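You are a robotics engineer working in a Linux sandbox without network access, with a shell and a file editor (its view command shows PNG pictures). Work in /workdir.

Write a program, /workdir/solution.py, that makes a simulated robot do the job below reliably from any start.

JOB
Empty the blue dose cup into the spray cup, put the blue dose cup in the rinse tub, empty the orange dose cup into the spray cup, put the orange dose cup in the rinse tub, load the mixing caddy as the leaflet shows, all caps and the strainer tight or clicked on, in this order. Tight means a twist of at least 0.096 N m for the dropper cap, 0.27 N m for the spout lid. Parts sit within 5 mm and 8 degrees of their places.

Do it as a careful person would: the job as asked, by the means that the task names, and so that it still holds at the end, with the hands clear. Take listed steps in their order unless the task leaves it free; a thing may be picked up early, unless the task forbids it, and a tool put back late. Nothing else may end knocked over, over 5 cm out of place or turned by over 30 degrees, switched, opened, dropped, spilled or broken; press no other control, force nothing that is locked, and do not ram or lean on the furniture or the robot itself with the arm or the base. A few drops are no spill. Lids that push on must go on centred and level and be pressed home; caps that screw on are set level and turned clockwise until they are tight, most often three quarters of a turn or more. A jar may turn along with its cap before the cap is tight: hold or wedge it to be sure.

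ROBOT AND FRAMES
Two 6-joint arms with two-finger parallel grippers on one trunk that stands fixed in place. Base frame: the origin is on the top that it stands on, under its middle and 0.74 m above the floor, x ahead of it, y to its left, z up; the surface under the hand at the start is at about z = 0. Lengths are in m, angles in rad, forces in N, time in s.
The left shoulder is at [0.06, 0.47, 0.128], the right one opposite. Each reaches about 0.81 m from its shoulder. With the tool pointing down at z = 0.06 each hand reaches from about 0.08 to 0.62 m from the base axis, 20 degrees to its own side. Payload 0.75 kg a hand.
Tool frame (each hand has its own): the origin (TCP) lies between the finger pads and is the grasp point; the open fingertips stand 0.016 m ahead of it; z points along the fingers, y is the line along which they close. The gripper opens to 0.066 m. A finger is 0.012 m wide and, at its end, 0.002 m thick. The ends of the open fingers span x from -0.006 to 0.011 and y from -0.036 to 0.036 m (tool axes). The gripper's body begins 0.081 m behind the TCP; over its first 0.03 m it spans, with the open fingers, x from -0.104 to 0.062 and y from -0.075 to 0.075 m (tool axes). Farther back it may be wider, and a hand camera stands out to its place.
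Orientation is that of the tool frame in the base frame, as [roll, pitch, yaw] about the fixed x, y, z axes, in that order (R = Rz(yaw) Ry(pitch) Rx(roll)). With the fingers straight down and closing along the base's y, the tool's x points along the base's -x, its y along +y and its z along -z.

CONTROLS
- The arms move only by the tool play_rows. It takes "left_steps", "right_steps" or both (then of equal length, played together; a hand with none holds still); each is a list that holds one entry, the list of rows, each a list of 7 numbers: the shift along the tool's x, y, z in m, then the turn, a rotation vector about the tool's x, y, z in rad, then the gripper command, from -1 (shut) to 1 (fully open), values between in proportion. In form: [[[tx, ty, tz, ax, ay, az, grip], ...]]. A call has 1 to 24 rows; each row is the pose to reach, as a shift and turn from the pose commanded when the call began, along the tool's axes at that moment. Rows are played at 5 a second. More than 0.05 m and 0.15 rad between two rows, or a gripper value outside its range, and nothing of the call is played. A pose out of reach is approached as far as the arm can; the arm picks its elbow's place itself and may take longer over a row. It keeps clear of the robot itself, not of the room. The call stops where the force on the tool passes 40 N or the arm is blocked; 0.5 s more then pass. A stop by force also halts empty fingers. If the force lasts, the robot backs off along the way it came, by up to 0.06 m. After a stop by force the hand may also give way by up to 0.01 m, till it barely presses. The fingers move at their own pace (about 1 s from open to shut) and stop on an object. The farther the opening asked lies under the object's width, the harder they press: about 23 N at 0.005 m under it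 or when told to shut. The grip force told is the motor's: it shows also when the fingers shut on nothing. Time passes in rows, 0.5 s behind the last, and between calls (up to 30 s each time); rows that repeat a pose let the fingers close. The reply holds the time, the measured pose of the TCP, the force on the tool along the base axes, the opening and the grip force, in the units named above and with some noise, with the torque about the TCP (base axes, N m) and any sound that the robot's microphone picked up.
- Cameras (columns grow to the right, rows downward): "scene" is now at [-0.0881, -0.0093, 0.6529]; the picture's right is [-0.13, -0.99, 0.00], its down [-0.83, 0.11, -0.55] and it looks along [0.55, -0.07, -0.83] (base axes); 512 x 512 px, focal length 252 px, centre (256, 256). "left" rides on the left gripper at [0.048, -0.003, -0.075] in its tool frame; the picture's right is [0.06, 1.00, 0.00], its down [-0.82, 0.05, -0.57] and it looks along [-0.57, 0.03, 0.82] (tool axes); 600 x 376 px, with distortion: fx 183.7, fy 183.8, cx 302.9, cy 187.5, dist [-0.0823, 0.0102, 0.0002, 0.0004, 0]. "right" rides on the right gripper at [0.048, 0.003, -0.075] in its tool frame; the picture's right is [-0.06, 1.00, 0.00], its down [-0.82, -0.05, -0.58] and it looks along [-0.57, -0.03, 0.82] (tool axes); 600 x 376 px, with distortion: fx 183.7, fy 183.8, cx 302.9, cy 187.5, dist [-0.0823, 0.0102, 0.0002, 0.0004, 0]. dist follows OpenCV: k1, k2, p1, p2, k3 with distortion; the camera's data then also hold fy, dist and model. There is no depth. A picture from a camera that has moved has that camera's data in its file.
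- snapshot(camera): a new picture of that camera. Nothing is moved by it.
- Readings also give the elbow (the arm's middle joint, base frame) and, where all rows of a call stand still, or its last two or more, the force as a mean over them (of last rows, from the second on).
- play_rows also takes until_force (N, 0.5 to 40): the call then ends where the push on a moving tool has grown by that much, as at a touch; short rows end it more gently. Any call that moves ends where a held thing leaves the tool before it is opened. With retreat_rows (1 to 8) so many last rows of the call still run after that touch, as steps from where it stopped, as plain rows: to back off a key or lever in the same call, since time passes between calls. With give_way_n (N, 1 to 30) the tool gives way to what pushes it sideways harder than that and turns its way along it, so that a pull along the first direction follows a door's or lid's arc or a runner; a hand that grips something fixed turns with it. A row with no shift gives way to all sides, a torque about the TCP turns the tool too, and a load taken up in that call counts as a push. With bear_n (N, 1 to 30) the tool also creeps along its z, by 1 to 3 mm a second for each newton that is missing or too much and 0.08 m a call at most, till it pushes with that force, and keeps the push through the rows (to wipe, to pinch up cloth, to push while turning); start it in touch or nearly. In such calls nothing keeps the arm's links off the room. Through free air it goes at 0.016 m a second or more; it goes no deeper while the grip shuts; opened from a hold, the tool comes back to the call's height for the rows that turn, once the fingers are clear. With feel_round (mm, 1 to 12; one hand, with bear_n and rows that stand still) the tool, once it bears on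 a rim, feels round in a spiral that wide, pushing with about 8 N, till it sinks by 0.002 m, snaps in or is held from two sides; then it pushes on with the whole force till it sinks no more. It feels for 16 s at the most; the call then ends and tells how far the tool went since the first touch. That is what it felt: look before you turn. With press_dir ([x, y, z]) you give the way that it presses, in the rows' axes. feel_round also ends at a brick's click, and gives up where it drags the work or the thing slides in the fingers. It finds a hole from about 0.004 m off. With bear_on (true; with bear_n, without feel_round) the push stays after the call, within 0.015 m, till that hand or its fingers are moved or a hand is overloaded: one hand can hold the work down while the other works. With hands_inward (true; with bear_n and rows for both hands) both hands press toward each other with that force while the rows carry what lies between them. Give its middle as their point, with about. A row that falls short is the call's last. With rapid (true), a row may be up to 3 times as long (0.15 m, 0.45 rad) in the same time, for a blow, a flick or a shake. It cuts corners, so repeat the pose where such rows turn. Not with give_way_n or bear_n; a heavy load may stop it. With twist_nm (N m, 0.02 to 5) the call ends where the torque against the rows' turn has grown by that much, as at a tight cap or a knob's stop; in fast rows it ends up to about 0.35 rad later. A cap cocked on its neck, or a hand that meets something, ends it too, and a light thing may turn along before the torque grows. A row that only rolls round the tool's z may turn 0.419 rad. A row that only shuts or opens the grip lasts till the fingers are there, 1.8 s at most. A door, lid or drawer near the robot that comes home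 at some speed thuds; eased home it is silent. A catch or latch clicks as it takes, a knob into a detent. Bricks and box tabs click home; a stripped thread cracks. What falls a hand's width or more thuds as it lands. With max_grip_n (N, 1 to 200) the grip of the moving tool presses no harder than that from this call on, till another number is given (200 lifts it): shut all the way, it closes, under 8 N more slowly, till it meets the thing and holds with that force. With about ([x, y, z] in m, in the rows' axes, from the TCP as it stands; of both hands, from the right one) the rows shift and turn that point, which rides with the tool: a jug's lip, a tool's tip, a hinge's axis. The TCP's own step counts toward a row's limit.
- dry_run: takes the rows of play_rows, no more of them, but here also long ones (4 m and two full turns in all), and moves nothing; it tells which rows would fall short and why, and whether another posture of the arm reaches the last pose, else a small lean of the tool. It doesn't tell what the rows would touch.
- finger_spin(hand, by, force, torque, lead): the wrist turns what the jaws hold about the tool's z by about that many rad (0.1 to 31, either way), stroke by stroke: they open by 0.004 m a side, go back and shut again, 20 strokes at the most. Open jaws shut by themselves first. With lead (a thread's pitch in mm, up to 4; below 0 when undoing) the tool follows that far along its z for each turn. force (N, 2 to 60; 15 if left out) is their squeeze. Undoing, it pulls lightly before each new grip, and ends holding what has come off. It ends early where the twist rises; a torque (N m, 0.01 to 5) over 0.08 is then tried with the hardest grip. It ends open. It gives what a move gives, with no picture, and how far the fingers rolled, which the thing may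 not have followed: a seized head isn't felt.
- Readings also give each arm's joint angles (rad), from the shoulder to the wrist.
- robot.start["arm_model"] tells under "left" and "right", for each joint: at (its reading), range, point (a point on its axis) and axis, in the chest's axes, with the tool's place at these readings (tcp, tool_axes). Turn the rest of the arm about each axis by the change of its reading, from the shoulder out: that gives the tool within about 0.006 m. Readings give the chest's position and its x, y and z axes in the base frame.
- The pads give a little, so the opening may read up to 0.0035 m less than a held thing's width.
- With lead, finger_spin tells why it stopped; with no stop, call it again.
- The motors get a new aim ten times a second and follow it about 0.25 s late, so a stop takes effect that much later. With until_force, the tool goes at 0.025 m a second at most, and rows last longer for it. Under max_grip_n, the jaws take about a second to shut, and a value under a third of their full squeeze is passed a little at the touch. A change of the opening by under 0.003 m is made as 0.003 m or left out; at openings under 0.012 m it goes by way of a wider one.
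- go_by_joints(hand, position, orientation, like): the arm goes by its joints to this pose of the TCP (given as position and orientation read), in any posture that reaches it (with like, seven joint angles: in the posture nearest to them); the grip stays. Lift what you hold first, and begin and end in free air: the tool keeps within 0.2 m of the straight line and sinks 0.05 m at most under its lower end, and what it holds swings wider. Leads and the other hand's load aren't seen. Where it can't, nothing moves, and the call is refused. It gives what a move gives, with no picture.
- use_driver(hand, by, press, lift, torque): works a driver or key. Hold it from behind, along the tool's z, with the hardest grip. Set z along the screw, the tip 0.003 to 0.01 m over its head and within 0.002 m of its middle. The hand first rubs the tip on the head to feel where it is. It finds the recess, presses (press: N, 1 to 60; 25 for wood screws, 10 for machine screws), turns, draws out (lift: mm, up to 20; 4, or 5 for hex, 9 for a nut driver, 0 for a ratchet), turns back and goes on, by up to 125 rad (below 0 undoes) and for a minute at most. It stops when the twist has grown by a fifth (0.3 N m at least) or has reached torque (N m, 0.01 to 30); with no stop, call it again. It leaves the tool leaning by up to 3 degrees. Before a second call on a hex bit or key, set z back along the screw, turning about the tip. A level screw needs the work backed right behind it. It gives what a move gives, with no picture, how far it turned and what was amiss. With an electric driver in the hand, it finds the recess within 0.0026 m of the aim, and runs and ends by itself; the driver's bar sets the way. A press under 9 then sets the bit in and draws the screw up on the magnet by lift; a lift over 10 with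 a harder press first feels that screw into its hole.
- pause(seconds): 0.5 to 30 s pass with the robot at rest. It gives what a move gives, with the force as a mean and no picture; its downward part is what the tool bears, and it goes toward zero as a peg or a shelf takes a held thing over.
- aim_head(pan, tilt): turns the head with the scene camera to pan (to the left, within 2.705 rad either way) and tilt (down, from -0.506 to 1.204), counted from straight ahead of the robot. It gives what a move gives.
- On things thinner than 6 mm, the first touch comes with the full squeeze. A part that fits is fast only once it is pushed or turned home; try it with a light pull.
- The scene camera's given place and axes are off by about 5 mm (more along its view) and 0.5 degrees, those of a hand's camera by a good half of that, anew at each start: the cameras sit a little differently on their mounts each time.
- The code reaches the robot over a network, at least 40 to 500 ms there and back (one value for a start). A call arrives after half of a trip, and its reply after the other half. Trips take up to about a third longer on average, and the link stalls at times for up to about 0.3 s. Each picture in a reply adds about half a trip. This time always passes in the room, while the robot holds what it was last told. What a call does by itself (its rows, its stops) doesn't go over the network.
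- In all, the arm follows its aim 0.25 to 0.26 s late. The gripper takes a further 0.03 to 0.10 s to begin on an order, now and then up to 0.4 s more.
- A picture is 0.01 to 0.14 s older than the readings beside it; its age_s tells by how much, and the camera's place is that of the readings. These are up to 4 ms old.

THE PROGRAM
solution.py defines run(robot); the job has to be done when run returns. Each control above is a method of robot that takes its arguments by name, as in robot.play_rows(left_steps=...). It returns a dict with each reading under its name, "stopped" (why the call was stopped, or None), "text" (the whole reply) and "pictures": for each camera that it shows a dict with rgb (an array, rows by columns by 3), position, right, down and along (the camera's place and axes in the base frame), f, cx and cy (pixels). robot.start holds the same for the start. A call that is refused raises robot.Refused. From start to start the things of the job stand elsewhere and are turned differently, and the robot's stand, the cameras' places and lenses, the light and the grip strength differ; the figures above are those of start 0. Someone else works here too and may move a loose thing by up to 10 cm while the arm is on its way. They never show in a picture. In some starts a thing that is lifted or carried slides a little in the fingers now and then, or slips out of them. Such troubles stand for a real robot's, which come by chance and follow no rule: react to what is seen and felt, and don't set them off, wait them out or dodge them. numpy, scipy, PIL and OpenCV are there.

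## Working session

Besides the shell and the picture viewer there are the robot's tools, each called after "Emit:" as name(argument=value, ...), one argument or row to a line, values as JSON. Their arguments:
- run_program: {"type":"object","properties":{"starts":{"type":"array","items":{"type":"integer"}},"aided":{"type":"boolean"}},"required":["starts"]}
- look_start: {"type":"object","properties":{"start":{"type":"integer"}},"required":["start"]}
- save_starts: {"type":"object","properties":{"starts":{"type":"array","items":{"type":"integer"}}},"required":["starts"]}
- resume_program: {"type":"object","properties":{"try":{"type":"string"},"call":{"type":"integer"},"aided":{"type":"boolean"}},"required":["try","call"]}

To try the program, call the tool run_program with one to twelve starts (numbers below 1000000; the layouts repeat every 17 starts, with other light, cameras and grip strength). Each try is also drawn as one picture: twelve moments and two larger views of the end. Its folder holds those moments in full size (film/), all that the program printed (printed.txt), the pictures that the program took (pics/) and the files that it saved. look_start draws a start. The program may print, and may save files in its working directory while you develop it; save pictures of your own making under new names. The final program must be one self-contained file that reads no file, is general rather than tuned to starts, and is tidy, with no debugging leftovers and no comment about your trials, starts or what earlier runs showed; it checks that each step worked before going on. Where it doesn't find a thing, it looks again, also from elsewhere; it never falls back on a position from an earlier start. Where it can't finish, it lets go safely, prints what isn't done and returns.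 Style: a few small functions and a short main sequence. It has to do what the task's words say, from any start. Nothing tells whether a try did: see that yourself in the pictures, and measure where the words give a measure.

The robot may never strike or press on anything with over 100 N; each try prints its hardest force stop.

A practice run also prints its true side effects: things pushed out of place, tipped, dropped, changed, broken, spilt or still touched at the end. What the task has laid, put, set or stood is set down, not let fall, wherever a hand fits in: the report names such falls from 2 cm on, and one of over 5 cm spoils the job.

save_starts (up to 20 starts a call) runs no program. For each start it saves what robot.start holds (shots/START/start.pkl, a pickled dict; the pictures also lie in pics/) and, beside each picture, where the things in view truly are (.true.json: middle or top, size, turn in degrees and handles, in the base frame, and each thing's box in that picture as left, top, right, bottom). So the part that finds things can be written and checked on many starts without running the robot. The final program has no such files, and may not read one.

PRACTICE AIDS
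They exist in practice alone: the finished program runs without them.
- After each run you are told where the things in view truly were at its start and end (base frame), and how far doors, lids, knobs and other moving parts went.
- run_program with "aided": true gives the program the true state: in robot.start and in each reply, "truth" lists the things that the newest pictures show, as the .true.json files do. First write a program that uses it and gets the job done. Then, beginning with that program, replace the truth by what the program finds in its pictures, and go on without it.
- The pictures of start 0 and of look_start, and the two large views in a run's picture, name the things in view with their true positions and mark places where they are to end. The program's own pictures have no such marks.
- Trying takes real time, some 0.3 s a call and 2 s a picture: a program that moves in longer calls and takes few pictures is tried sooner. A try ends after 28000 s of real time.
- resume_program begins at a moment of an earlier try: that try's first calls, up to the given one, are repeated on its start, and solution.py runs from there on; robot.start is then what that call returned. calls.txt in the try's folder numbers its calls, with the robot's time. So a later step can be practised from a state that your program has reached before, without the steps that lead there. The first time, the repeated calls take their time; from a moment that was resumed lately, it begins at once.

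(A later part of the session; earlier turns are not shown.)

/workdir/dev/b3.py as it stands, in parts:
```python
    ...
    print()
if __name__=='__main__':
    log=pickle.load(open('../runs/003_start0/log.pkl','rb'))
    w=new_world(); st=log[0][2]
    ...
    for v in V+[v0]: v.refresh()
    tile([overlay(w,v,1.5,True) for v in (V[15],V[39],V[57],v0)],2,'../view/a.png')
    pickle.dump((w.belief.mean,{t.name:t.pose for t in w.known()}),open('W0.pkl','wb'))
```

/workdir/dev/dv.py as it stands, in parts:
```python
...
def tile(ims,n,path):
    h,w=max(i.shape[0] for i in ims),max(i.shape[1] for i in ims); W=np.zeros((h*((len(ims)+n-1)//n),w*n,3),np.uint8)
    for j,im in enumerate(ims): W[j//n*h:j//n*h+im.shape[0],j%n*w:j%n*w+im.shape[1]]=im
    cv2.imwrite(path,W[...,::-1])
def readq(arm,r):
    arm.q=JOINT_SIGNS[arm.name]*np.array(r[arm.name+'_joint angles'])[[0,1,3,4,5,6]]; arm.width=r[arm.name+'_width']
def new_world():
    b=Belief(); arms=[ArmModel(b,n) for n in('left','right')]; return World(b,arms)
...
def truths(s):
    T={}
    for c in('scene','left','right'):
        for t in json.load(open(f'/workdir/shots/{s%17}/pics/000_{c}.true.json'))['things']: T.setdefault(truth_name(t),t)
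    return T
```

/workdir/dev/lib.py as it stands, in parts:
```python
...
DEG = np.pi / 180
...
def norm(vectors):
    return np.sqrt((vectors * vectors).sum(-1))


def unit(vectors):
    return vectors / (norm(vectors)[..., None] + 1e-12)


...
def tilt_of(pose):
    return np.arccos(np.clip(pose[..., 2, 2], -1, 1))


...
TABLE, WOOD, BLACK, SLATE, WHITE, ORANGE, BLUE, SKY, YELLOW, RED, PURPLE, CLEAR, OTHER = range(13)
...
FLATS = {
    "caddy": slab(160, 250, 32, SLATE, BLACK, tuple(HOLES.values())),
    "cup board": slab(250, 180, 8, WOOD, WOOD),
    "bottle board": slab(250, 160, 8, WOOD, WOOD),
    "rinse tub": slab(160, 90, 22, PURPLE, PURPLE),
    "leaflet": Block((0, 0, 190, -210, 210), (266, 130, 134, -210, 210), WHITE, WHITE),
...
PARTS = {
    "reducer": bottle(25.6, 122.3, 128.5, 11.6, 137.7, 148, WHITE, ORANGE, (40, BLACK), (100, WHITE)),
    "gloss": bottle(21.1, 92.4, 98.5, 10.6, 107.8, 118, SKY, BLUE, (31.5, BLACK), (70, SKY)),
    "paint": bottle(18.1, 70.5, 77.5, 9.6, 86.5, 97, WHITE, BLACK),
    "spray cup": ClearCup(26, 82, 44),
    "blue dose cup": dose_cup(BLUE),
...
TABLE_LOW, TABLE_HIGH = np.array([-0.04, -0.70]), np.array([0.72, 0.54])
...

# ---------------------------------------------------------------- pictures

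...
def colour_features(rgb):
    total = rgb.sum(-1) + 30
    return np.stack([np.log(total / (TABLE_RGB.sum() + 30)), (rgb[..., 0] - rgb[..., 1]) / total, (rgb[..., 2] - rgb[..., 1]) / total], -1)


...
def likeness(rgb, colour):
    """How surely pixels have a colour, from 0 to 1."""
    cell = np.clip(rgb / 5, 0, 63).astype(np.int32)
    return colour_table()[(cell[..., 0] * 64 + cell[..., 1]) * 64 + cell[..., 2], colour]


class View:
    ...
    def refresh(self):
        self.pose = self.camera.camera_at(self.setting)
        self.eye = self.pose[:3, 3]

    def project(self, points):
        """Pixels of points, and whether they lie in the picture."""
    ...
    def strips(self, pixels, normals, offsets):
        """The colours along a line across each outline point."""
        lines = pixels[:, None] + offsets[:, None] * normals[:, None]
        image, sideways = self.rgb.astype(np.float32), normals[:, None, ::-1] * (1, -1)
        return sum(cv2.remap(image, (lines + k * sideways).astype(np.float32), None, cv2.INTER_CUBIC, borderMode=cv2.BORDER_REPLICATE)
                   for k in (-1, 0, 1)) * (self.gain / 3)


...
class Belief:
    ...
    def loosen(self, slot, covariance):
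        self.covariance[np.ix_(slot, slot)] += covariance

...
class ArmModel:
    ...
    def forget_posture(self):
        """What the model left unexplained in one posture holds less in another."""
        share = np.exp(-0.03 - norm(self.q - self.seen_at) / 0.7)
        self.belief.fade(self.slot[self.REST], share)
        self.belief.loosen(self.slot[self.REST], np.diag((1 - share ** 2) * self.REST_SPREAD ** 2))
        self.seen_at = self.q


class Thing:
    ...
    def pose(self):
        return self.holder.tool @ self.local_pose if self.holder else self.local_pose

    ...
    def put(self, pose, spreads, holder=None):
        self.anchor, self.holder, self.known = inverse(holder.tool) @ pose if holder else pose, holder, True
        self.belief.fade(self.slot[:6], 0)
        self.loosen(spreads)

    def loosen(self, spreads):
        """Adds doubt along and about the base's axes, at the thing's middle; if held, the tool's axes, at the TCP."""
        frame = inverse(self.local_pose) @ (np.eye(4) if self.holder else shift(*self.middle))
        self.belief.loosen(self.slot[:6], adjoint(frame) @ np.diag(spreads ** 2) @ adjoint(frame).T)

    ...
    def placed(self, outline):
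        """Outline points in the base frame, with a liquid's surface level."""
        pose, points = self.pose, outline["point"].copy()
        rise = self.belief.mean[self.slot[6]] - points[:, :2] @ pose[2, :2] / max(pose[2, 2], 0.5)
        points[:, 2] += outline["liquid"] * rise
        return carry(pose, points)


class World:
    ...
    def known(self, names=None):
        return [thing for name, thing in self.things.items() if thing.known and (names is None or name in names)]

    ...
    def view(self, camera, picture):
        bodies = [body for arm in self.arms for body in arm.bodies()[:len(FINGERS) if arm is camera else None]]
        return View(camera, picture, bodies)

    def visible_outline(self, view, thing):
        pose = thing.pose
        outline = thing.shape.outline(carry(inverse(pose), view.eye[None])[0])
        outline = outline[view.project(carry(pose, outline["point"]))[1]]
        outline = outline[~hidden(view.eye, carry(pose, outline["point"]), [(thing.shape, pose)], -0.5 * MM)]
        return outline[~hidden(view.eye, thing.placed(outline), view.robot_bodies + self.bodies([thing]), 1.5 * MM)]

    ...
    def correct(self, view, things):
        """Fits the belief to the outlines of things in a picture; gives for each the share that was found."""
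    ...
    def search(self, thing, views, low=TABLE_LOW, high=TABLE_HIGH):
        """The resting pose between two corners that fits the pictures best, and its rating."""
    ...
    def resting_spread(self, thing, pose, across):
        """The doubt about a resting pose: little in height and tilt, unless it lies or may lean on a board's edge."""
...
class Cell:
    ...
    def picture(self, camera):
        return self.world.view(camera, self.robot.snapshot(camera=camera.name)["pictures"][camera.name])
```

Emit:
run_program(
  starts=[1,2,4,5,9,10,12,16],
)

```text
start 1: the program ran to its end; ended at 105 s after 42 calls; force stops 0; side effects: none; picture: runs/007_start1/film.png
truly, at the start (base frame, m): blue dose cup middle [0.462, 0.207, 0.022], turned 156.0 degrees; spray cup middle [0.31, 0.237, 0.049], turned 90.0 degrees; rinse tub inside top [0.25, 0.396, 0.004], turned -78.0 degrees; orange dose cup middle [0.395, 0.167, 0.03], turned -44.0 degrees; mixing caddy middle [0.288, -0.061, 0.016], turned -92.0 degrees; reducer dropper middle [0.42, -0.137, 0.074], turned 80.0 degrees; gloss dropper middle [0.283, -0.328, 0.067], turned -90.0 degrees; paint dropper middle [0.189, -0.425, 0.017], turned -169.0 degrees; dropper cap middle [0.417, -0.352, 0.015], turned -46.0 degrees; dropper cap middle [0.195, -0.245, 0.018], turned 90.0 degrees; dropper cap middle [0.408, -0.271, 0.018], turned -152.0 degrees; spout lid middle [0.102, -0.059, 0.017], turned -117.0 degrees; paint strainer middle [0.374, 0.309, 0.007], turned -61.0 degrees; dust cap middle [0.011, 0.19, 0.014], turned -40.0 degrees; polishing cloth middle [0.288, -0.574, 0.017], its own corners [[0.296, -0.583, 0.001], [0.341, -0.489, 0.001], [0.314, -0.502, 0.034], [0.214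, -0.706, 0.001]], 26% lying open; cup board middle [0.286, 0.2, 0.004], turned -90.0 degrees
truly, at the end (base frame, m): blue dose cup middle [0.462, 0.207, 0.022], turned 156.0 degrees; spray cup middle [0.31, 0.237, 0.049], turned 90.0 degrees; rinse tub inside top [0.25, 0.396, 0.004], turned -78.0 degrees; orange dose cup middle [0.395, 0.167, 0.03], turned -44.0 degrees; mixing caddy middle [0.288, -0.061, 0.016], turned -92.0 degrees; reducer dropper middle [0.42, -0.137, 0.074], turned 80.0 degrees; gloss dropper middle [0.283, -0.328, 0.067], turned -90.0 degrees; paint dropper middle [0.189, -0.425, 0.017], turned -169.0 degrees; dropper cap middle [0.417, -0.352, 0.015], turned -46.0 degrees; dropper cap middle [0.195, -0.245, 0.018], turned 90.0 degrees; dropper cap middle [0.408, -0.271, 0.018], turned -152.0 degrees; spout lid middle [0.102, -0.059, 0.017], turned -117.0 degrees; paint strainer middle [0.374, 0.309, 0.007], turned -61.0 degrees; dust cap middle [0.011, 0.19, 0.014], turned -40.0 degrees; polishing cloth middle [0.288, -0.574, 0.017], its own corners [[0.296, -0.583, 0.001], [0.341, -0.489, 0.001], [0.314, -0.502, 0.034], [0.214, -0.706, 0.001]], 26% lying open; rinse tub middle [0.25, 0.396, 0.011], turned -78.0 degrees
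62 6

start 2: the program ran to its end; ended at 117 s after 44 calls; force stops 0; side effects: none; picture: runs/007_start2/film.png
truly, at the start (base frame, m): blue dose cup middle [0.054, 0.195, 0.022], turned -156.0 degrees; spray cup middle [0.468, 0.14, 0.041], turned 172.0 degrees; rinse tub inside top [0.276, 0.488, 0.004], turned -99.0 degrees; orange dose cup middle [0.222, 0.389, 0.03], turned -73.0 degrees; mixing caddy middle [0.329, 0.049, 0.016], turned -89.0 degrees; reducer dropper middle [0.53, -0.218, 0.074], turned 100.0 degrees; gloss dropper middle [0.346, -0.229, 0.067], turned -95.0 degrees; paint dropper middle [0.149, -0.335, 0.049], turned 109.0 degrees; dropper cap middle [0.562, -0.292, 0.01], turned 20.0 degrees; dropper cap middle [0.266, -0.138, 0.018], turned 85.0 degrees; dropper cap middle [0.454, -0.036, 0.01], turned 149.0 degrees; spout lid middle [0.145, -0.001, 0.017], turned 0.0 degrees; paint strainer middle [0.489, 0.303, 0.007], turned 63.0 degrees; dust cap middle [0.362, 0.37, 0.022], turned -151.0 degrees; polishing cloth middle [0.338, -0.474, 0.017], its own corners [[0.346, -0.483, 0.001], [0.391, -0.389, 0.001], [0.364, -0.402, 0.034], [0.264, -0.606, 0.001]], 26% lying open; cup board middle [0.336, 0.3, 0.004], turned -90.0 degrees
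truly, at the end (base frame, m): blue dose cup middle [0.054, 0.195, 0.022], turned -156.0 degrees; spray cup middle [0.468, 0.14, 0.041], turned 172.0 degrees; rinse tub inside top [0.276, 0.488, 0.004], turned -99.0 degrees; orange dose cup middle [0.222, 0.389, 0.03], turned -73.0 degrees; mixing caddy middle [0.329, 0.049, 0.016], turned -89.0 degrees; reducer dropper middle [0.53, -0.218, 0.074], turned 100.0 degrees; gloss dropper middle [0.346, -0.229, 0.067], turned -95.0 degrees; paint dropper middle [0.149, -0.335, 0.049], turned 109.0 degrees; dropper cap middle [0.562, -0.292, 0.01], turned 20.0 degrees; dropper cap middle [0.266, -0.138, 0.018], turned 85.0 degrees; dropper cap middle [0.454, -0.036, 0.01], turned 149.0 degrees; spout lid middle [0.145, -0.001, 0.017], turned 0.0 degrees; paint strainer middle [0.489, 0.303, 0.007], turned 63.0 degrees; dust cap middle [0.362, 0.37, 0.022], turned -151.0 degrees; polishing cloth middle [0.338, -0.474, 0.017], its own corners [[0.346, -0.483, 0.001], [0.391, -0.389, 0.001], [0.364, -0.402, 0.034], [0.264, -0.606, 0.001]], 26% lying open; rinse tub middle [0.276, 0.488, 0.011], turned -99.0 degrees
70 6

start 4: the program ran to its end; ended at 101 s after 43 calls; force stops 0; side effects: none; picture: runs/007_start4/film.png
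truly, at the start (base frame, m): blue dose cup middle [0.256, 0.176, 0.03], turned 156.0 degrees; spray cup middle [0.458, -0.158, 0.041], turned -89.0 degrees; rinse tub inside top [0.291, 0.335, 0.004], turned -77.0 degrees; orange dose cup middle [0.41, 0.139, 0.03], turned 28.0 degrees; mixing caddy middle [0.316, -0.1, 0.016], turned -97.0 degrees; reducer dropper middle [0.457, -0.383, 0.082], turned -105.0 degrees; gloss dropper middle [0.333, -0.378, 0.067], turned -90.0 degrees; paint dropper middle [0.291, -0.454, 0.049], turned 178.0 degrees; dropper cap middle [0.424, -0.477, 0.01], turned -52.0 degrees; dropper cap middle [0.245, -0.295, 0.018], turned 90.0 degrees; dropper cap middle [0.482, -0.302, 0.013], turned -95.0 degrees; spout lid middle [0.098, 0.136, 0.017], turned 114.0 degrees; paint strainer middle [0.416, 0.07, 0.016], turned -22.0 degrees; dust cap middle [0.493, 0.211, 0.014], turned -99.0 degrees; cup board middle [0.336, 0.15, 0.004], turned -90.0 degrees; rinse tub middle [0.291, 0.335, 0.011], turned -77.0 degrees
truly, at the end (base frame, m): blue dose cup middle [0.256, 0.176, 0.03], turned 156.0 degrees; spray cup middle [0.458, -0.158, 0.041], turned -89.0 degrees; rinse tub inside top [0.291, 0.335, 0.004], turned -77.0 degrees; orange dose cup middle [0.41, 0.139, 0.03], turned 28.0 degrees; mixing caddy middle [0.316, -0.1, 0.016], turned -97.0 degrees; reducer dropper middle [0.457, -0.383, 0.082], turned -105.0 degrees; gloss dropper middle [0.333, -0.378, 0.067], turned -90.0 degrees; paint dropper middle [0.291, -0.454, 0.049], turned 178.0 degrees; dropper cap middle [0.424, -0.477, 0.01], turned -52.0 degrees; dropper cap middle [0.245, -0.295, 0.018], turned 90.0 degrees; dropper cap middle [0.482, -0.302, 0.013],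 turned -95.0 degrees; spout lid middle [0.098, 0.136, 0.017], turned 114.0 degrees; paint strainer middle [0.416, 0.07, 0.016], turned -22.0 degrees; dust cap middle [0.493, 0.211, 0.014], turned -99.0 degrees; rinse tub middle [0.291, 0.335, 0.011], turned -77.0 degrees; bottle board middle [0.336, -0.34, 0.004], turned -90.0 degrees
58 6

start 5: the program ran to its end; ended at 103 s after 42 calls; force stops 0; side effects: none; picture: runs/007_start5/film.png
truly, at the start (base frame, m): blue dose cup middle [0.536, 0.324, 0.022], turned 68.0 degrees; spray cup middle [0.196, 0.014, 0.041], turned -21.0 degrees; rinse tub inside top [0.303, 0.438, 0.004], turned -85.0 degrees; orange dose cup middle [0.436, 0.225, 0.03], turned 19.0 degrees; mixing caddy middle [0.336, 0.0, 0.016], turned -90.0 degrees; reducer dropper middle [0.094, -0.103, 0.074], turned -43.0 degrees; gloss dropper middle [0.333, -0.278, 0.067], turned -90.0 degrees; paint dropper middle [0.104, -0.321, 0.049], turned -3.0 degrees; dropper cap middle [0.452, -0.124, 0.01], turned 53.0 degrees; dropper cap middle [0.245, -0.195, 0.018], turned 90.0 degrees; dropper cap middle [0.312, -0.206, 0.018], turned -49.0 degrees; spout lid middle [0.446, 0.303, 0.025], turned -166.0 degrees; paint strainer middle [0.182, 0.37, 0.007], turned 176.0 degrees; dust cap middle [0.337, 0.37, 0.014], turned 0.0 degrees; polishing cloth middle [0.338, -0.524, 0.017], its own corners [[0.346, -0.533, 0.001], [0.391, -0.439, 0.001], [0.364, -0.452, 0.034], [0.264, -0.656, 0.001]], 26% lying open; cup board middle [0.336, 0.25, 0.004], turned -90.0 degrees
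truly, at the end (base frame, m): blue dose cup middle [0.536, 0.324, 0.022], turned 68.0 degrees; spray cup middle [0.196, 0.014, 0.041], turned -21.0 degrees; rinse tub inside top [0.303, 0.438, 0.004], turned -85.0 degrees; orange dose cup middle [0.436, 0.225, 0.03], turned 19.0 degrees; mixing caddy middle [0.336, 0.0, 0.016], turned -90.0 degrees; reducer dropper middle [0.094, -0.103, 0.074], turned -43.0 degrees; gloss dropper middle [0.333, -0.278, 0.067], turned -90.0 degrees; paint dropper middle [0.104, -0.321, 0.049], turned -3.0 degrees; dropper cap middle [0.452, -0.124, 0.01], turned 53.0 degrees; dropper cap middle [0.245, -0.195, 0.018], turned 90.0 degrees; dropper cap middle [0.312, -0.206, 0.018], turned -49.0 degrees; spout lid middle [0.446, 0.303, 0.025], turned -166.0 degrees; paint strainer middle [0.182, 0.37, 0.007], turned 176.0 degrees; dust cap middle [0.337, 0.37, 0.014], turned 0.0 degrees; polishing cloth middle [0.338, -0.524, 0.017], its own corners [[0.346, -0.533, 0.001], [0.391, -0.439, 0.001], [0.364, -0.452, 0.034], [0.264, -0.656, 0.001]], 26% lying open; rinse tub middle [0.303, 0.438, 0.011], turned -85.0 degrees
63 6

start 9: the program ran to its end; ended at 106 s after 43 calls; force stops 0; side effects: none; picture: runs/007_start9/film.png
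truly, at the start (base frame, m): blue dose cup middle [0.59, 0.233, 0.022], turned -22.0 degrees; spray cup middle [0.306, 0.196, 0.049], turned -55.0 degrees; rinse tub inside top [0.332, 0.443, 0.004], turned -85.0 degrees; orange dose cup middle [0.333, 0.334, 0.03], turned -120.0 degrees; mixing caddy middle [0.326, -0.002, 0.016], turned -88.0 degrees; reducer dropper middle [0.13, -0.168, 0.074], turned -170.0 degrees; gloss dropper middle [0.333, -0.278, 0.067], turned -90.0 degrees; paint dropper middle [0.235, -0.345, 0.049], turned 10.0 degrees; dropper cap middle [0.206, 0.093, 0.01], turned -84.0 degrees; dropper cap middle [0.245, -0.195, 0.018], turned 90.0 degrees; dropper cap middle [0.441, -0.151, 0.014], turned -153.0 degrees; spout lid middle [0.405, 0.206, 0.025], turned -70.0 degrees; paint strainer middle [0.215, 0.252, 0.015], turned 1.0 degrees; dust cap middle [0.449, 0.033, 0.014], turned -54.0 degrees; polishing cloth middle [0.338, -0.524, 0.017], its own corners [[0.346, -0.533, 0.001], [0.391, -0.439, 0.001], [0.364, -0.452, 0.034], [0.264, -0.656, 0.001]], 26% lying open; cup board middle [0.329, 0.246, 0.004], turned -89.0 degrees
truly, at the end (base frame, m): blue dose cup middle [0.59, 0.233, 0.022], turned -22.0 degrees; spray cup middle [0.306, 0.196, 0.049], turned -55.0 degrees; rinse tub inside top [0.332, 0.443, 0.004], turned -85.0 degrees; orange dose cup middle [0.333, 0.334, 0.03], turned -120.0 degrees; mixing caddy middle [0.326, -0.002, 0.016], turned -88.0 degrees; reducer dropper middle [0.13, -0.168, 0.074], turned -170.0 degrees; gloss dropper middle [0.333, -0.278, 0.067], turned -90.0 degrees; paint dropper middle [0.235, -0.345, 0.049], turned 10.0 degrees; dropper cap middle [0.206, 0.093, 0.01], turned -84.0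 degrees; dropper cap middle [0.245, -0.195, 0.018], turned 90.0 degrees; dropper cap middle [0.441, -0.151, 0.014], turned -153.0 degrees; spout lid middle [0.405, 0.206, 0.025], turned -70.0 degrees; paint strainer middle [0.215, 0.252, 0.015], turned 1.0 degrees; dust cap middle [0.449, 0.033, 0.014], turned -54.0 degrees; polishing cloth middle [0.338, -0.524, 0.017], its own corners [[0.346, -0.533, 0.001], [0.391, -0.439, 0.001], [0.364, -0.452, 0.034], [0.264, -0.656, 0.001]], 26% lying open; rinse tub middle [0.332, 0.443, 0.011], turned -85.0 degrees
63 6

start 10: the program ran to its end; ended at 87 s after 41 calls; force stops 0; side effects: none; picture: runs/007_start10/film.png
truly, at the start (base frame, m): blue dose cup middle [0.439, 0.059, 0.022], turned -101.0 degrees; spray cup middle [0.243, 0.152, 0.049], turned 12.0 degrees; rinse tub inside top [0.264, 0.374, 0.004], turned -92.0 degrees; orange dose cup middle [0.109, 0.166, 0.022], turned 114.0 degrees; mixing caddy middle [0.297, -0.037, 0.016], turned -88.0 degrees; reducer dropper middle [0.368, -0.299, 0.082], turned 57.0 degrees; gloss dropper middle [0.297, -0.327, 0.067], turned -94.0 degrees; paint dropper middle [0.065, -0.313, 0.049], turned 170.0 degrees; dropper cap middle [0.206, -0.303, 0.018], turned 31.0 degrees; dropper cap middle [0.215, -0.238, 0.018], turned 86.0 degrees; dropper cap middle [0.455, 0.005, 0.01], turned -14.0 degrees; spout lid middle [0.138, 0.053, 0.017], turned 76.0 degrees; paint strainer middle [0.297, 0.281, 0.015], turned 4.0 degrees; dust cap middle [0.133, 0.234, 0.018], turned -65.0 degrees; polishing cloth middle [0.288, -0.574, 0.017], its own corners [[0.296, -0.583, 0.001], [0.341, -0.489, 0.001], [0.314, -0.502, 0.034], [0.214, -0.706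, 0.001]], 26% lying open; cup board middle [0.275, 0.21, 0.004], turned -85.0 degrees
truly, at the end (base frame, m): blue dose cup middle [0.439, 0.059, 0.022], turned -101.0 degrees; spray cup middle [0.243, 0.152, 0.049], turned 12.0 degrees; rinse tub inside top [0.264, 0.374, 0.004], turned -92.0 degrees; orange dose cup middle [0.109, 0.166, 0.022], turned 114.0 degrees; mixing caddy middle [0.297, -0.037, 0.016], turned -88.0 degrees; reducer dropper middle [0.368, -0.299, 0.082], turned 57.0 degrees; gloss dropper middle [0.297, -0.327, 0.067], turned -94.0 degrees; paint dropper middle [0.065, -0.313, 0.049], turned 170.0 degrees; dropper cap middle [0.206, -0.303, 0.018], turned 31.0 degrees; dropper cap middle [0.215, -0.238, 0.018], turned 86.0 degrees; dropper cap middle [0.455, 0.005, 0.01], turned -14.0 degrees; spout lid middle [0.138, 0.053, 0.017], turned 76.0 degrees; paint strainer middle [0.297, 0.281, 0.015], turned 4.0 degrees; dust cap middle [0.133, 0.234, 0.018], turned -65.0 degrees; polishing cloth middle [0.288, -0.574, 0.017], its own corners [[0.296, -0.583, 0.001], [0.341, -0.489, 0.001], [0.314, -0.502, 0.034], [0.214, -0.706, 0.001]], 26% lying open; rinse tub middle [0.264, 0.374, 0.011], turned -92.0 degrees
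60 6

start 12: the program ran to its end; ended at 108 s after 44 calls; force stops 0; side effects: none; picture: runs/007_start12/film.png
truly, at the start (base frame, m): blue dose cup middle [0.561, 0.27, 0.022], turned 44.0 degrees; spray cup middle [0.26, 0.204, 0.049], turned 8.0 degrees; rinse tub inside top [0.297, 0.338, 0.004], turned -109.0 degrees; orange dose cup middle [0.316, 0.089, 0.03], turned -114.0 degrees; mixing caddy middle [0.349, -0.106, 0.016], turned -88.0 degrees; reducer dropper middle [0.56, -0.352, 0.026], turned 77.0 degrees; gloss dropper middle [0.333, -0.378, 0.067], turned -90.0 degrees; paint dropper middle [0.368, -0.468, 0.049], turned -111.0 degrees; dropper cap middle [0.465, -0.439, 0.01], turned -179.0 degrees; dropper cap middle [0.245, -0.295, 0.018], turned 90.0 degrees; dropper cap middle [0.472, 0.02, 0.01], turned -132.0 degrees; spout lid middle [0.451, 0.179, 0.025], turned 41.0 degrees; paint strainer middle [0.229, 0.039, 0.007], turned 140.0 degrees; dust cap middle [0.474, -0.066, 0.014], turned -34.0 degrees; cup board middle [0.336, 0.15, 0.004], turned -90.0 degrees; rinse tub middle [0.297, 0.338, 0.011], turned -109.0 degrees
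truly, at the end (base frame, m): blue dose cup middle [0.561, 0.27, 0.022], turned 44.0 degrees; spray cup middle [0.26, 0.204, 0.049], turned 8.0 degrees; rinse tub inside top [0.297, 0.338, 0.004], turned -109.0 degrees; orange dose cup middle [0.316, 0.089, 0.03], turned -114.0 degrees; mixing caddy middle [0.349, -0.106, 0.016], turned -88.0 degrees; reducer dropper middle [0.56, -0.352, 0.026], turned 77.0 degrees; gloss dropper middle [0.333, -0.378, 0.067], turned -90.0 degrees; paint dropper middle [0.368, -0.468, 0.049], turned -111.0 degrees; dropper cap middle [0.465, -0.439, 0.01], turned -179.0 degrees; dropper cap middle [0.245, -0.295, 0.018], turned 90.0 degrees; dropper cap middle [0.472, 0.02, 0.01], turned -132.0 degrees; spout lid middle [0.451, 0.179, 0.025], turned 41.0 degrees; paint strainer middle [0.229, 0.039, 0.007], turned 140.0 degrees; dust cap middle [0.474, -0.066, 0.014], turned -34.0 degrees; rinse tub middle [0.297, 0.338, 0.011], turned -109.0 degrees; polishing cloth middle [0.338, -0.624, 0.017], its own corners [[0.347, -0.633, 0.001], [0.392, -0.538, 0.001], [0.364, -0.552, 0.034], [0.264, -0.756, 0.001]], 26% lying open
65 6

start 16: the program ran to its end; ended at 106 s after 42 calls; force stops 0; side effects: none; picture: runs/007_start16/film.png
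truly, at the start (base frame, m): blue dose cup middle [0.632, 0.171, 0.022], turned -171.0 degrees; spray cup middle [0.484, 0.129, 0.045], turned -36.0 degrees; rinse tub inside top [0.282, 0.328, 0.004], turned -91.0 degrees; orange dose cup middle [0.117, 0.117, 0.022], turned 15.0 degrees; mixing caddy middle [0.326, -0.108, 0.016], turned -89.0 degrees; reducer dropper middle [0.508, -0.394, 0.074], turned -121.0 degrees; gloss dropper middle [0.333, -0.378, 0.067], turned -90.0 degrees; paint dropper middle [0.267, -0.474, 0.049], turned -33.0 degrees; dropper cap middle [0.378, -0.287, 0.018], turned -142.0 degrees; dropper cap middle [0.245, -0.295, 0.018], turned 90.0 degrees; dropper cap middle [0.443, 0.018, 0.01], turned -125.0 degrees; spout lid middle [0.28, 0.132, 0.025], turned -100.0 degrees; paint strainer middle [0.315, 0.256, 0.007], turned 30.0 degrees; dust cap middle [0.372, 0.167, 0.022], turned 62.0 degrees; cup board middle [0.336, 0.15, 0.004], turned -90.0 degrees; rinse tub middle [0.282, 0.328, 0.011], turned -91.0 degrees
truly, at the end (base frame, m): blue dose cup middle [0.632, 0.171, 0.022], turned -171.0 degrees; spray cup middle [0.484, 0.129, 0.045], turned -36.0 degrees; rinse tub inside top [0.282, 0.328, 0.004], turned -91.0 degrees; orange dose cup middle [0.117, 0.117, 0.022], turned 15.0 degrees; mixing caddy middle [0.326, -0.108, 0.016], turned -89.0 degrees; reducer dropper middle [0.508, -0.394, 0.074], turned -121.0 degrees; gloss dropper middle [0.333, -0.378, 0.067], turned -90.0 degrees; paint dropper middle [0.267, -0.474, 0.049], turned -33.0 degrees; dropper cap middle [0.378, -0.287, 0.018], turned -142.0 degrees; dropper cap middle [0.245, -0.295, 0.018], turned 90.0 degrees; dropper cap middle [0.443, 0.018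, 0.01], turned -125.0 degrees; spout lid middle [0.28, 0.132, 0.025], turned -100.0 degrees; paint strainer middle [0.315, 0.256, 0.007], turned 30.0 degrees; dust cap middle [0.372, 0.167, 0.022], turned 62.0 degrees; rinse tub middle [0.282, 0.328, 0.011], turned -91.0 degrees; polishing cloth middle [0.338, -0.624, 0.017], its own corners [[0.347, -0.633, 0.001], [0.392, -0.538, 0.001], [0.364, -0.552, 0.034], [0.264, -0.756, 0.001]], 26% lying open
65 6
```

```bash
cd /workdir/dev; cat > b4.py <<'E'
from dv import *
import glob
def replay(path):
    log=pickle.load(open(path+'/log.pkl','rb')); w=new_world(); V=[]
    for n,k,r in log:
        if 'left_joint angles' in r:
            for a in w.arms: readq(a,r)
        if n=='snapshot':
            if k['camera']=='scene':
                v=w.view(w.head,r['pictures']['scene']); R=[]
                for nm in FLATS:
                    t=w[nm]; lo,hi=TABLE_LOW.copy(),TABLE_HIGH.copy()
                    if nm=='cup board': lo[1]=w['caddy'].pose[1,3]
                    if nm=='bottle board': hi[1]=w['caddy'].pose[1,3]
                    if nm=='leaflet': lo[0]=.35
                    p,rt=w.search(t,[v],lo,hi); t.put(p,w.resting_spread(t,p,.008)); R.append(round(rt,2))
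                w.correct(v,w.known())
                for t in w.known(): t.loosen(w.resting_spread(t,t.pose,.004))
                w.flatr=R
            else:
                a=w.arms[k['camera']=='right']; a.forget_posture(); v=w.view(a,r['pictures'][a.name]); v.f=w.correct(v,w.known())
            V.append(v)
    w.correct(V[0],w.known())
    for v in V: v.refresh()
    return w,V
def find_all(w,V,T):
    out=[]; off=(w['caddy'].middle-T['caddy']['centre'])*[1,1,0]
    for n in PARTS:
        t=w[n]; t0=time.time(); p,r=w.search(t,V)
        if p is None: out.append(f'{n}: NONE'); continue
        t.put(p,w.resting_spread(t,p,.003)); e0=norm(t.middle-off-T[n]['centre'])
        for v in sorted(V,key=lambda v:norm(v.eye-t.middle))[:8]:
            if v.camera is not w.head: v.camera.seen_at=v.camera.q+9; v.camera.forget_posture()
            w.correct(v,[t])
        e=norm(t.middle-off-T[n]['centre']); dt=tilt_of(t.pose)/DEG-T[n]['tilt']
        out.append(f"{n[:6]+n[-3:]}:{r:.2f},{e0*1000:.0f}>{e*1000:.0f}"+(f',t{tilt_of(t.pose)/DEG:.0f}/{T[n]["tilt"]}' if abs(dt)>2 else '')+(' !!!' if e>.006 else ''))
    return out
if __name__=='__main__':
    S={}
    for path in sorted(glob.glob('../runs/00[67]_start*')):
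        s=int(path.split('start')[1]); T=truths(s); t0=time.time(); w,V=replay(path); t1=time.time()
        out=find_all(w,V,T)
        print(s,w.flatr,'minshare',round(min(x[0] for v in V[1:] for t,x in v.f.items() if t.name=='caddy' and x[1]>40),2),round(t1-t0),round(time.time()-t1),' '.join(out),flush=True)
        if 'pal' in sys.argv:
            for v in V:
                v.refresh()
                for t in w.known():
                    if t.name in PARTS and norm(t.middle-T[t.name]['centre'])>.012: continue
                    E=w.visible_outline(v,t); E=E[E['inner']!=CLEAR]
                    if not len(E): continue
                    P=t.placed(E); px=v.project(P)[0]; R=t.pose[:3,:3]; tg=unit(v.project(P+1e-4*E['tangent']@R.T)[0]-px); nn=tg[:,::-1]*(1,-1); nn*=np.sign(((v.project(P+1e-4*E['outward']@R.T)[0]-px)*nn).sum(1))[:,None]
                    st=v.strips(px,nn,np.array([-2.5,3.])); 
                    if v.focal[0]*t.shape.reach/norm(v.eye-t.middle)<6: continue
                    for c in np.unique(E['inner']): S.setdefault((int(c),t.name),[]).append(st[E['inner']==c,0])
                    if t.name in('caddy','cup board'): S.setdefault((TABLE,'table'),[]).append(st[E['outer']==OTHER,1])
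    if S: pickle.dump({k:np.concatenate(v) for k,v in S.items()},open('pal.pkl','wb'))
E
export OMP_NUM_THREADS=1; time python3 b4.py pal; python3 - <<'E'
from dv import *
S=pickle.load(open('pal.pkl','rb'))
for k in sorted(S):
    f=colour_features(np.maximum(S[k],0)); q=np.percentile(f,[10,50,90],axis=0)
    print(k,len(f),'med',q[1].round(3),'sd',((q[2]-q[0])/2.56).round(3),'like',likeness(S[k],k[0]).mean().round(2))
E
```

```text
6 [np.float64(0.75), np.float64(0.7), np.float64(0.76), np.float64(0.7), np.float64(0.5)] minshare 0.93 5 32 reducecer:0.40,7>5 glossoss:0.44,3>3 paintint:0.61,4>2 spray cup:0.76,1>2 blue dcup:0.81,5>6 orangecup:0.72,7>7 !!! spout lid:0.44,7>3 orangecap:0.88,2>2 blue ccap:0.68,1>2 black cap:0.50,110>109 !!! dust ccap:0.90,4>4 strainner:0.67,12>12,t0/82 !!!
1 [np.float64(0.66), np.float64(0.72), np.float64(0.61), np.float64(0.76), np.float64(0.49)] minshare 0.77 5 30 reducecer:0.41,2>2 glossoss:0.42,6>4 paintint:0.70,4>5 spray cup:0.76,6>4 blue dcup:0.60,6>7 !!! orangecup:0.75,4>5 spout lid:0.50,4>3 orangecap:0.61,7>5,t19/29 blue ccap:0.71,2>3 black cap:0.48,163>156 !!! dust ccap:0.72,6>6 !!! strainner:0.74,5>6 !!!
10 [np.float64(0.66), np.float64(0.63), np.float64(0.55), np.float64(0.48), np.float64(0.52)] minshare 0.48 4 29 reducecer:0.50,3>3 glossoss:0.32,1>3 paintint:0.59,4>4 spray cup:0.69,5>3 blue dcup:0.69,4>6 orangecup:0.64,4>4 spout lid:0.52,3>2 orangecap:0.71,1>2 blue ccap:0.74,2>1 black cap:0.49,6>4 dust ccap:0.66,6>6 !!! strainner:0.69,3>4,t80/82
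12 [np.float64(0.66), np.float64(0.66), np.float64(0.68), np.float64(0.48), np.float64(0.51)] minshare 0.92 4 31 reducecer:0.35,9>5 glossoss:0.44,1>2 paintint:0.63,6>4 spray cup:0.85,5>5 blue dcup:0.77,7>9 !!! orangecup:0.79,5>3 spout lid:0.43,6>5 orangecap:0.53,141>137,t80/0 !!! blue ccap:0.76,2>2 black cap:0.47,156>156 !!! dust ccap:0.82,4>5 strainner:0.79,4>4,t85/82
16 [np.float64(0.63), np.float64(0.67), np.float64(0.53), np.float64(0.59), np.float64(0.53)] minshare 0.51 4 30 reducecer:0.28,3>3 glossoss:0.29,4>2 paintint:0.57,4>2 spray cup:0.58,8>5,t9/12 blue dcup:0.71,11>9 !!! orangecup:0.70,1>2 spout lid:0.44,4>2 orangecap:0.62,2>1 blue ccap:0.63,1>1 black cap:0.50,220>225 !!! dust ccap:0.84,3>4 strainner:0.73,4>5
2 [np.float64(0.6), np.float64(0.72), np.float64(0.66), np.float64(0.43), np.float64(0.45)] minshare 0.9 4 32 reducecer:0.42,2>2 glossoss:0.46,1>2 paintint:0.72,3>3 spray cup:0.60,2>1 blue dcup:0.81,3>3 orangecup:0.78,3>4 spout lid:0.46,1>1 orangecap:0.70,3>4 blue ccap:0.74,2>1 black cap:0.50,98>97 !!! dust ccap:0.91,2>2 strainner:0.80,2>5
4 [np.float64(0.62), np.float64(0.69), np.float64(0.59), np.float64(0.44), np.float64(0.46)] minshare 0.69 5 39 reducecer:0.39,5>7 !!! glossoss:0.35,4>5 paintint:0.55,7>6 !!! spray cup:0.55,5>3 blue dcup:0.67,5>6 orangecup:0.76,4>6 spout lid:0.46,6>5 orangecap:0.57,8>7 !!! blue ccap:0.67,3>3 black cap:0.46,187>185,t0/90 !!! dust ccap:0.68,8>9,t94/89 !!! strainner:0.69,5>5,t82/79
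5 [np.float64(0.67), np.float64(0.63), np.float64(0.6), np.float64(0.5), np.float64(0.56)] minshare 0.9 4 30 reducecer:0.44,1>1 glossoss:0.35,2>1 paintint:0.71,2>2 spray cup:0.65,1>1 blue dcup:0.76,3>5 orangecup:0.67,2>1 spout lid:0.46,3>2 orangecap:0.49,343>342 !!! blue ccap:0.72,1>1 black cap:0.49,3>2 dust ccap:0.80,4>3,t93/89 strainner:0.73,3>3,t80/82
9 [np.float64(0.52), np.float64(0.49), np.float64(0.45), np.float64(0.42), np.float64(0.56)] minshare 0.77 4 30 reducecer:0.34,1>2 glossoss:0.37,6>4 paintint:0.58,3>4 spray cup:0.63,5>2 blue dcup:0.49,549>551 !!! orangecup:0.60,5>4,t3/0 spout lid:0.36,6>5 orangecap:0.50,561>559,t88/0 !!! blue ccap:0.40,555>555,t95/0 !!! black cap:0.47,161>164,t0/27 !!! dust ccap:0.55,5>6 strainner:0.59,7>7,t18/82 !!!
(0, 'table') 21324 med [-0.205 -0.087 -0.066] sd [0.177 0.016 0.007] like 0.9
(1, 'bottle board') 10830 med [-0.055  0.039 -0.08 ] sd [0.108 0.011 0.009] like 0.88
(1, 'cup board') 12739 med [-0.064  0.041 -0.08 ] sd [0.11  0.012 0.009] like 0.89
(2, 'black cap') 1290 med [-0.737 -0.03  -0.041] sd [0.48  0.046 0.023] like 0.45
(2, 'caddy') 2838 med [-0.719 -0.03  -0.02 ] sd [0.426 0.008 0.013] like 0.52
(2, 'gloss') 2505 med [-0.172 -0.03  -0.017] sd [0.415 0.046 0.039] like 0.16
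(2, 'paint') 1177 med [ 0.124 -0.023 -0.026] sd [0.57  0.01  0.012] like 0.2
(2, 'reducer') 3521 med [-0.146 -0.027 -0.023] sd [0.441 0.018 0.02 ] like 0.17
(3, 'caddy') 22991 med [-0.275 -0.028 -0.008] sd [0.058 0.004 0.004] like 0.81
(3, 'spout lid') 22255 med [-0.251 -0.031 -0.008] sd [0.285 0.016 0.02 ] like 0.55
(4, 'leaflet') 13326 med [ 0.312 -0.014 -0.038] sd [0.15  0.006 0.006] like 0.84
(4, 'paint') 7195 med [ 0.383 -0.025 -0.028] sd [0.248 0.009 0.011] like 0.76
(4, 'reducer') 9835 med [ 0.262 -0.028 -0.028] sd [0.301 0.012 0.012] like 0.62
(4, 'spray cup') 6796 med [ 0.214 -0.022 -0.031] sd [0.245 0.017 0.013] like 0.7
(5, 'orange cap') 2623 med [-0.098  0.167 -0.171] sd [0.299 0.077 0.052] like 0.65
(5, 'orange dose cup') 7379 med [-0.49   0.213 -0.181] sd [0.269 0.106 0.059] like 0.68
(5, 'reducer') 1172 med [ 0.232  0.006 -0.041] sd [0.299 0.085 0.052] like 0.18
(6, 'blue cap') 3382 med [-0.188 -0.121  0.159] sd [0.292 0.072 0.098] like 0.72
(6, 'blue dose cup') 6842 med [-0.611 -0.136  0.145] sd [0.298 0.045 0.071] like 0.7
(6, 'gloss') 1496 med [ 0.187 -0.071  0.03 ] sd [0.317 0.038 0.074] like 0.21
(7, 'gloss') 9580 med [ 0.249 -0.059  0.011] sd [0.275 0.022 0.024] like 0.55
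(8, 'strainer') 4560 med [ 0.152  0.007 -0.247] sd [0.264 0.024 0.065] like 0.86
(9, 'dust cap') 5660 med [-0.221  0.323 -0.026] sd [0.357 0.157 0.019] like 0.73
(10, 'rinse tub') 6386 med [-0.432  0.05   0.142] sd [0.24  0.025 0.039] like 0.7
real	5m33.386s
user	5m29.543s
sys	0m3.747s
```

```bash
cd /workdir/dev; python3 - <<'E'
from dv import *
S=pickle.load(open('pal.pkl','rb')); ims=[]
for k in sorted(S):
    if k[1] in('bottle board',) or k in((2,'paint'),(5,'reducer'),(6,'gloss')): continue
    rgb=np.maximum(S[k],0)*np.array([119/110,1,127/120]); tot=rgb.sum(-1)+30; l=np.log(tot/424); a=(rgb[:,0]-rgb[:,1])/tot; b=(rgb[:,2]-rgb[:,1])/tot
    big=k[0] in(5,6,8,9,10); R=.6 if big else .15
    im=np.full((200,400,3),255,np.uint8); g=np.arange(0,200,200*(.1 if big else .05)/(2*R)).astype(int); im[g,:200]=200; im[:,g]=200; im[100,:200]=im[:,100]=120; im[:,200]=0; im[:,300]=120; im[:,[225,250,275,325,350,375]]=220; im[g,200:]=200; im[0]=0
    i=np.random.permutation(len(l))[:2500]; c=np.clip(rgb[i]*.8,0,200).astype(np.uint8)
    im[np.clip(100-b[i]/R*100,0,199).astype(int),np.clip(100+a[i]/R*100,0,199).astype(int)]=c
    im[np.clip(199-np.hypot(a,b)[i]/R*100,0,199).astype(int),np.clip(300+l[i]*50,200,399).astype(int)]=c
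    cv2.putText(im,f'{k} R{R}',(3,14),0,.45,(255,0,0),1); ims.append(im)
tile(ims,4,'../view/a.png')
E
```

```text
(no output)
```

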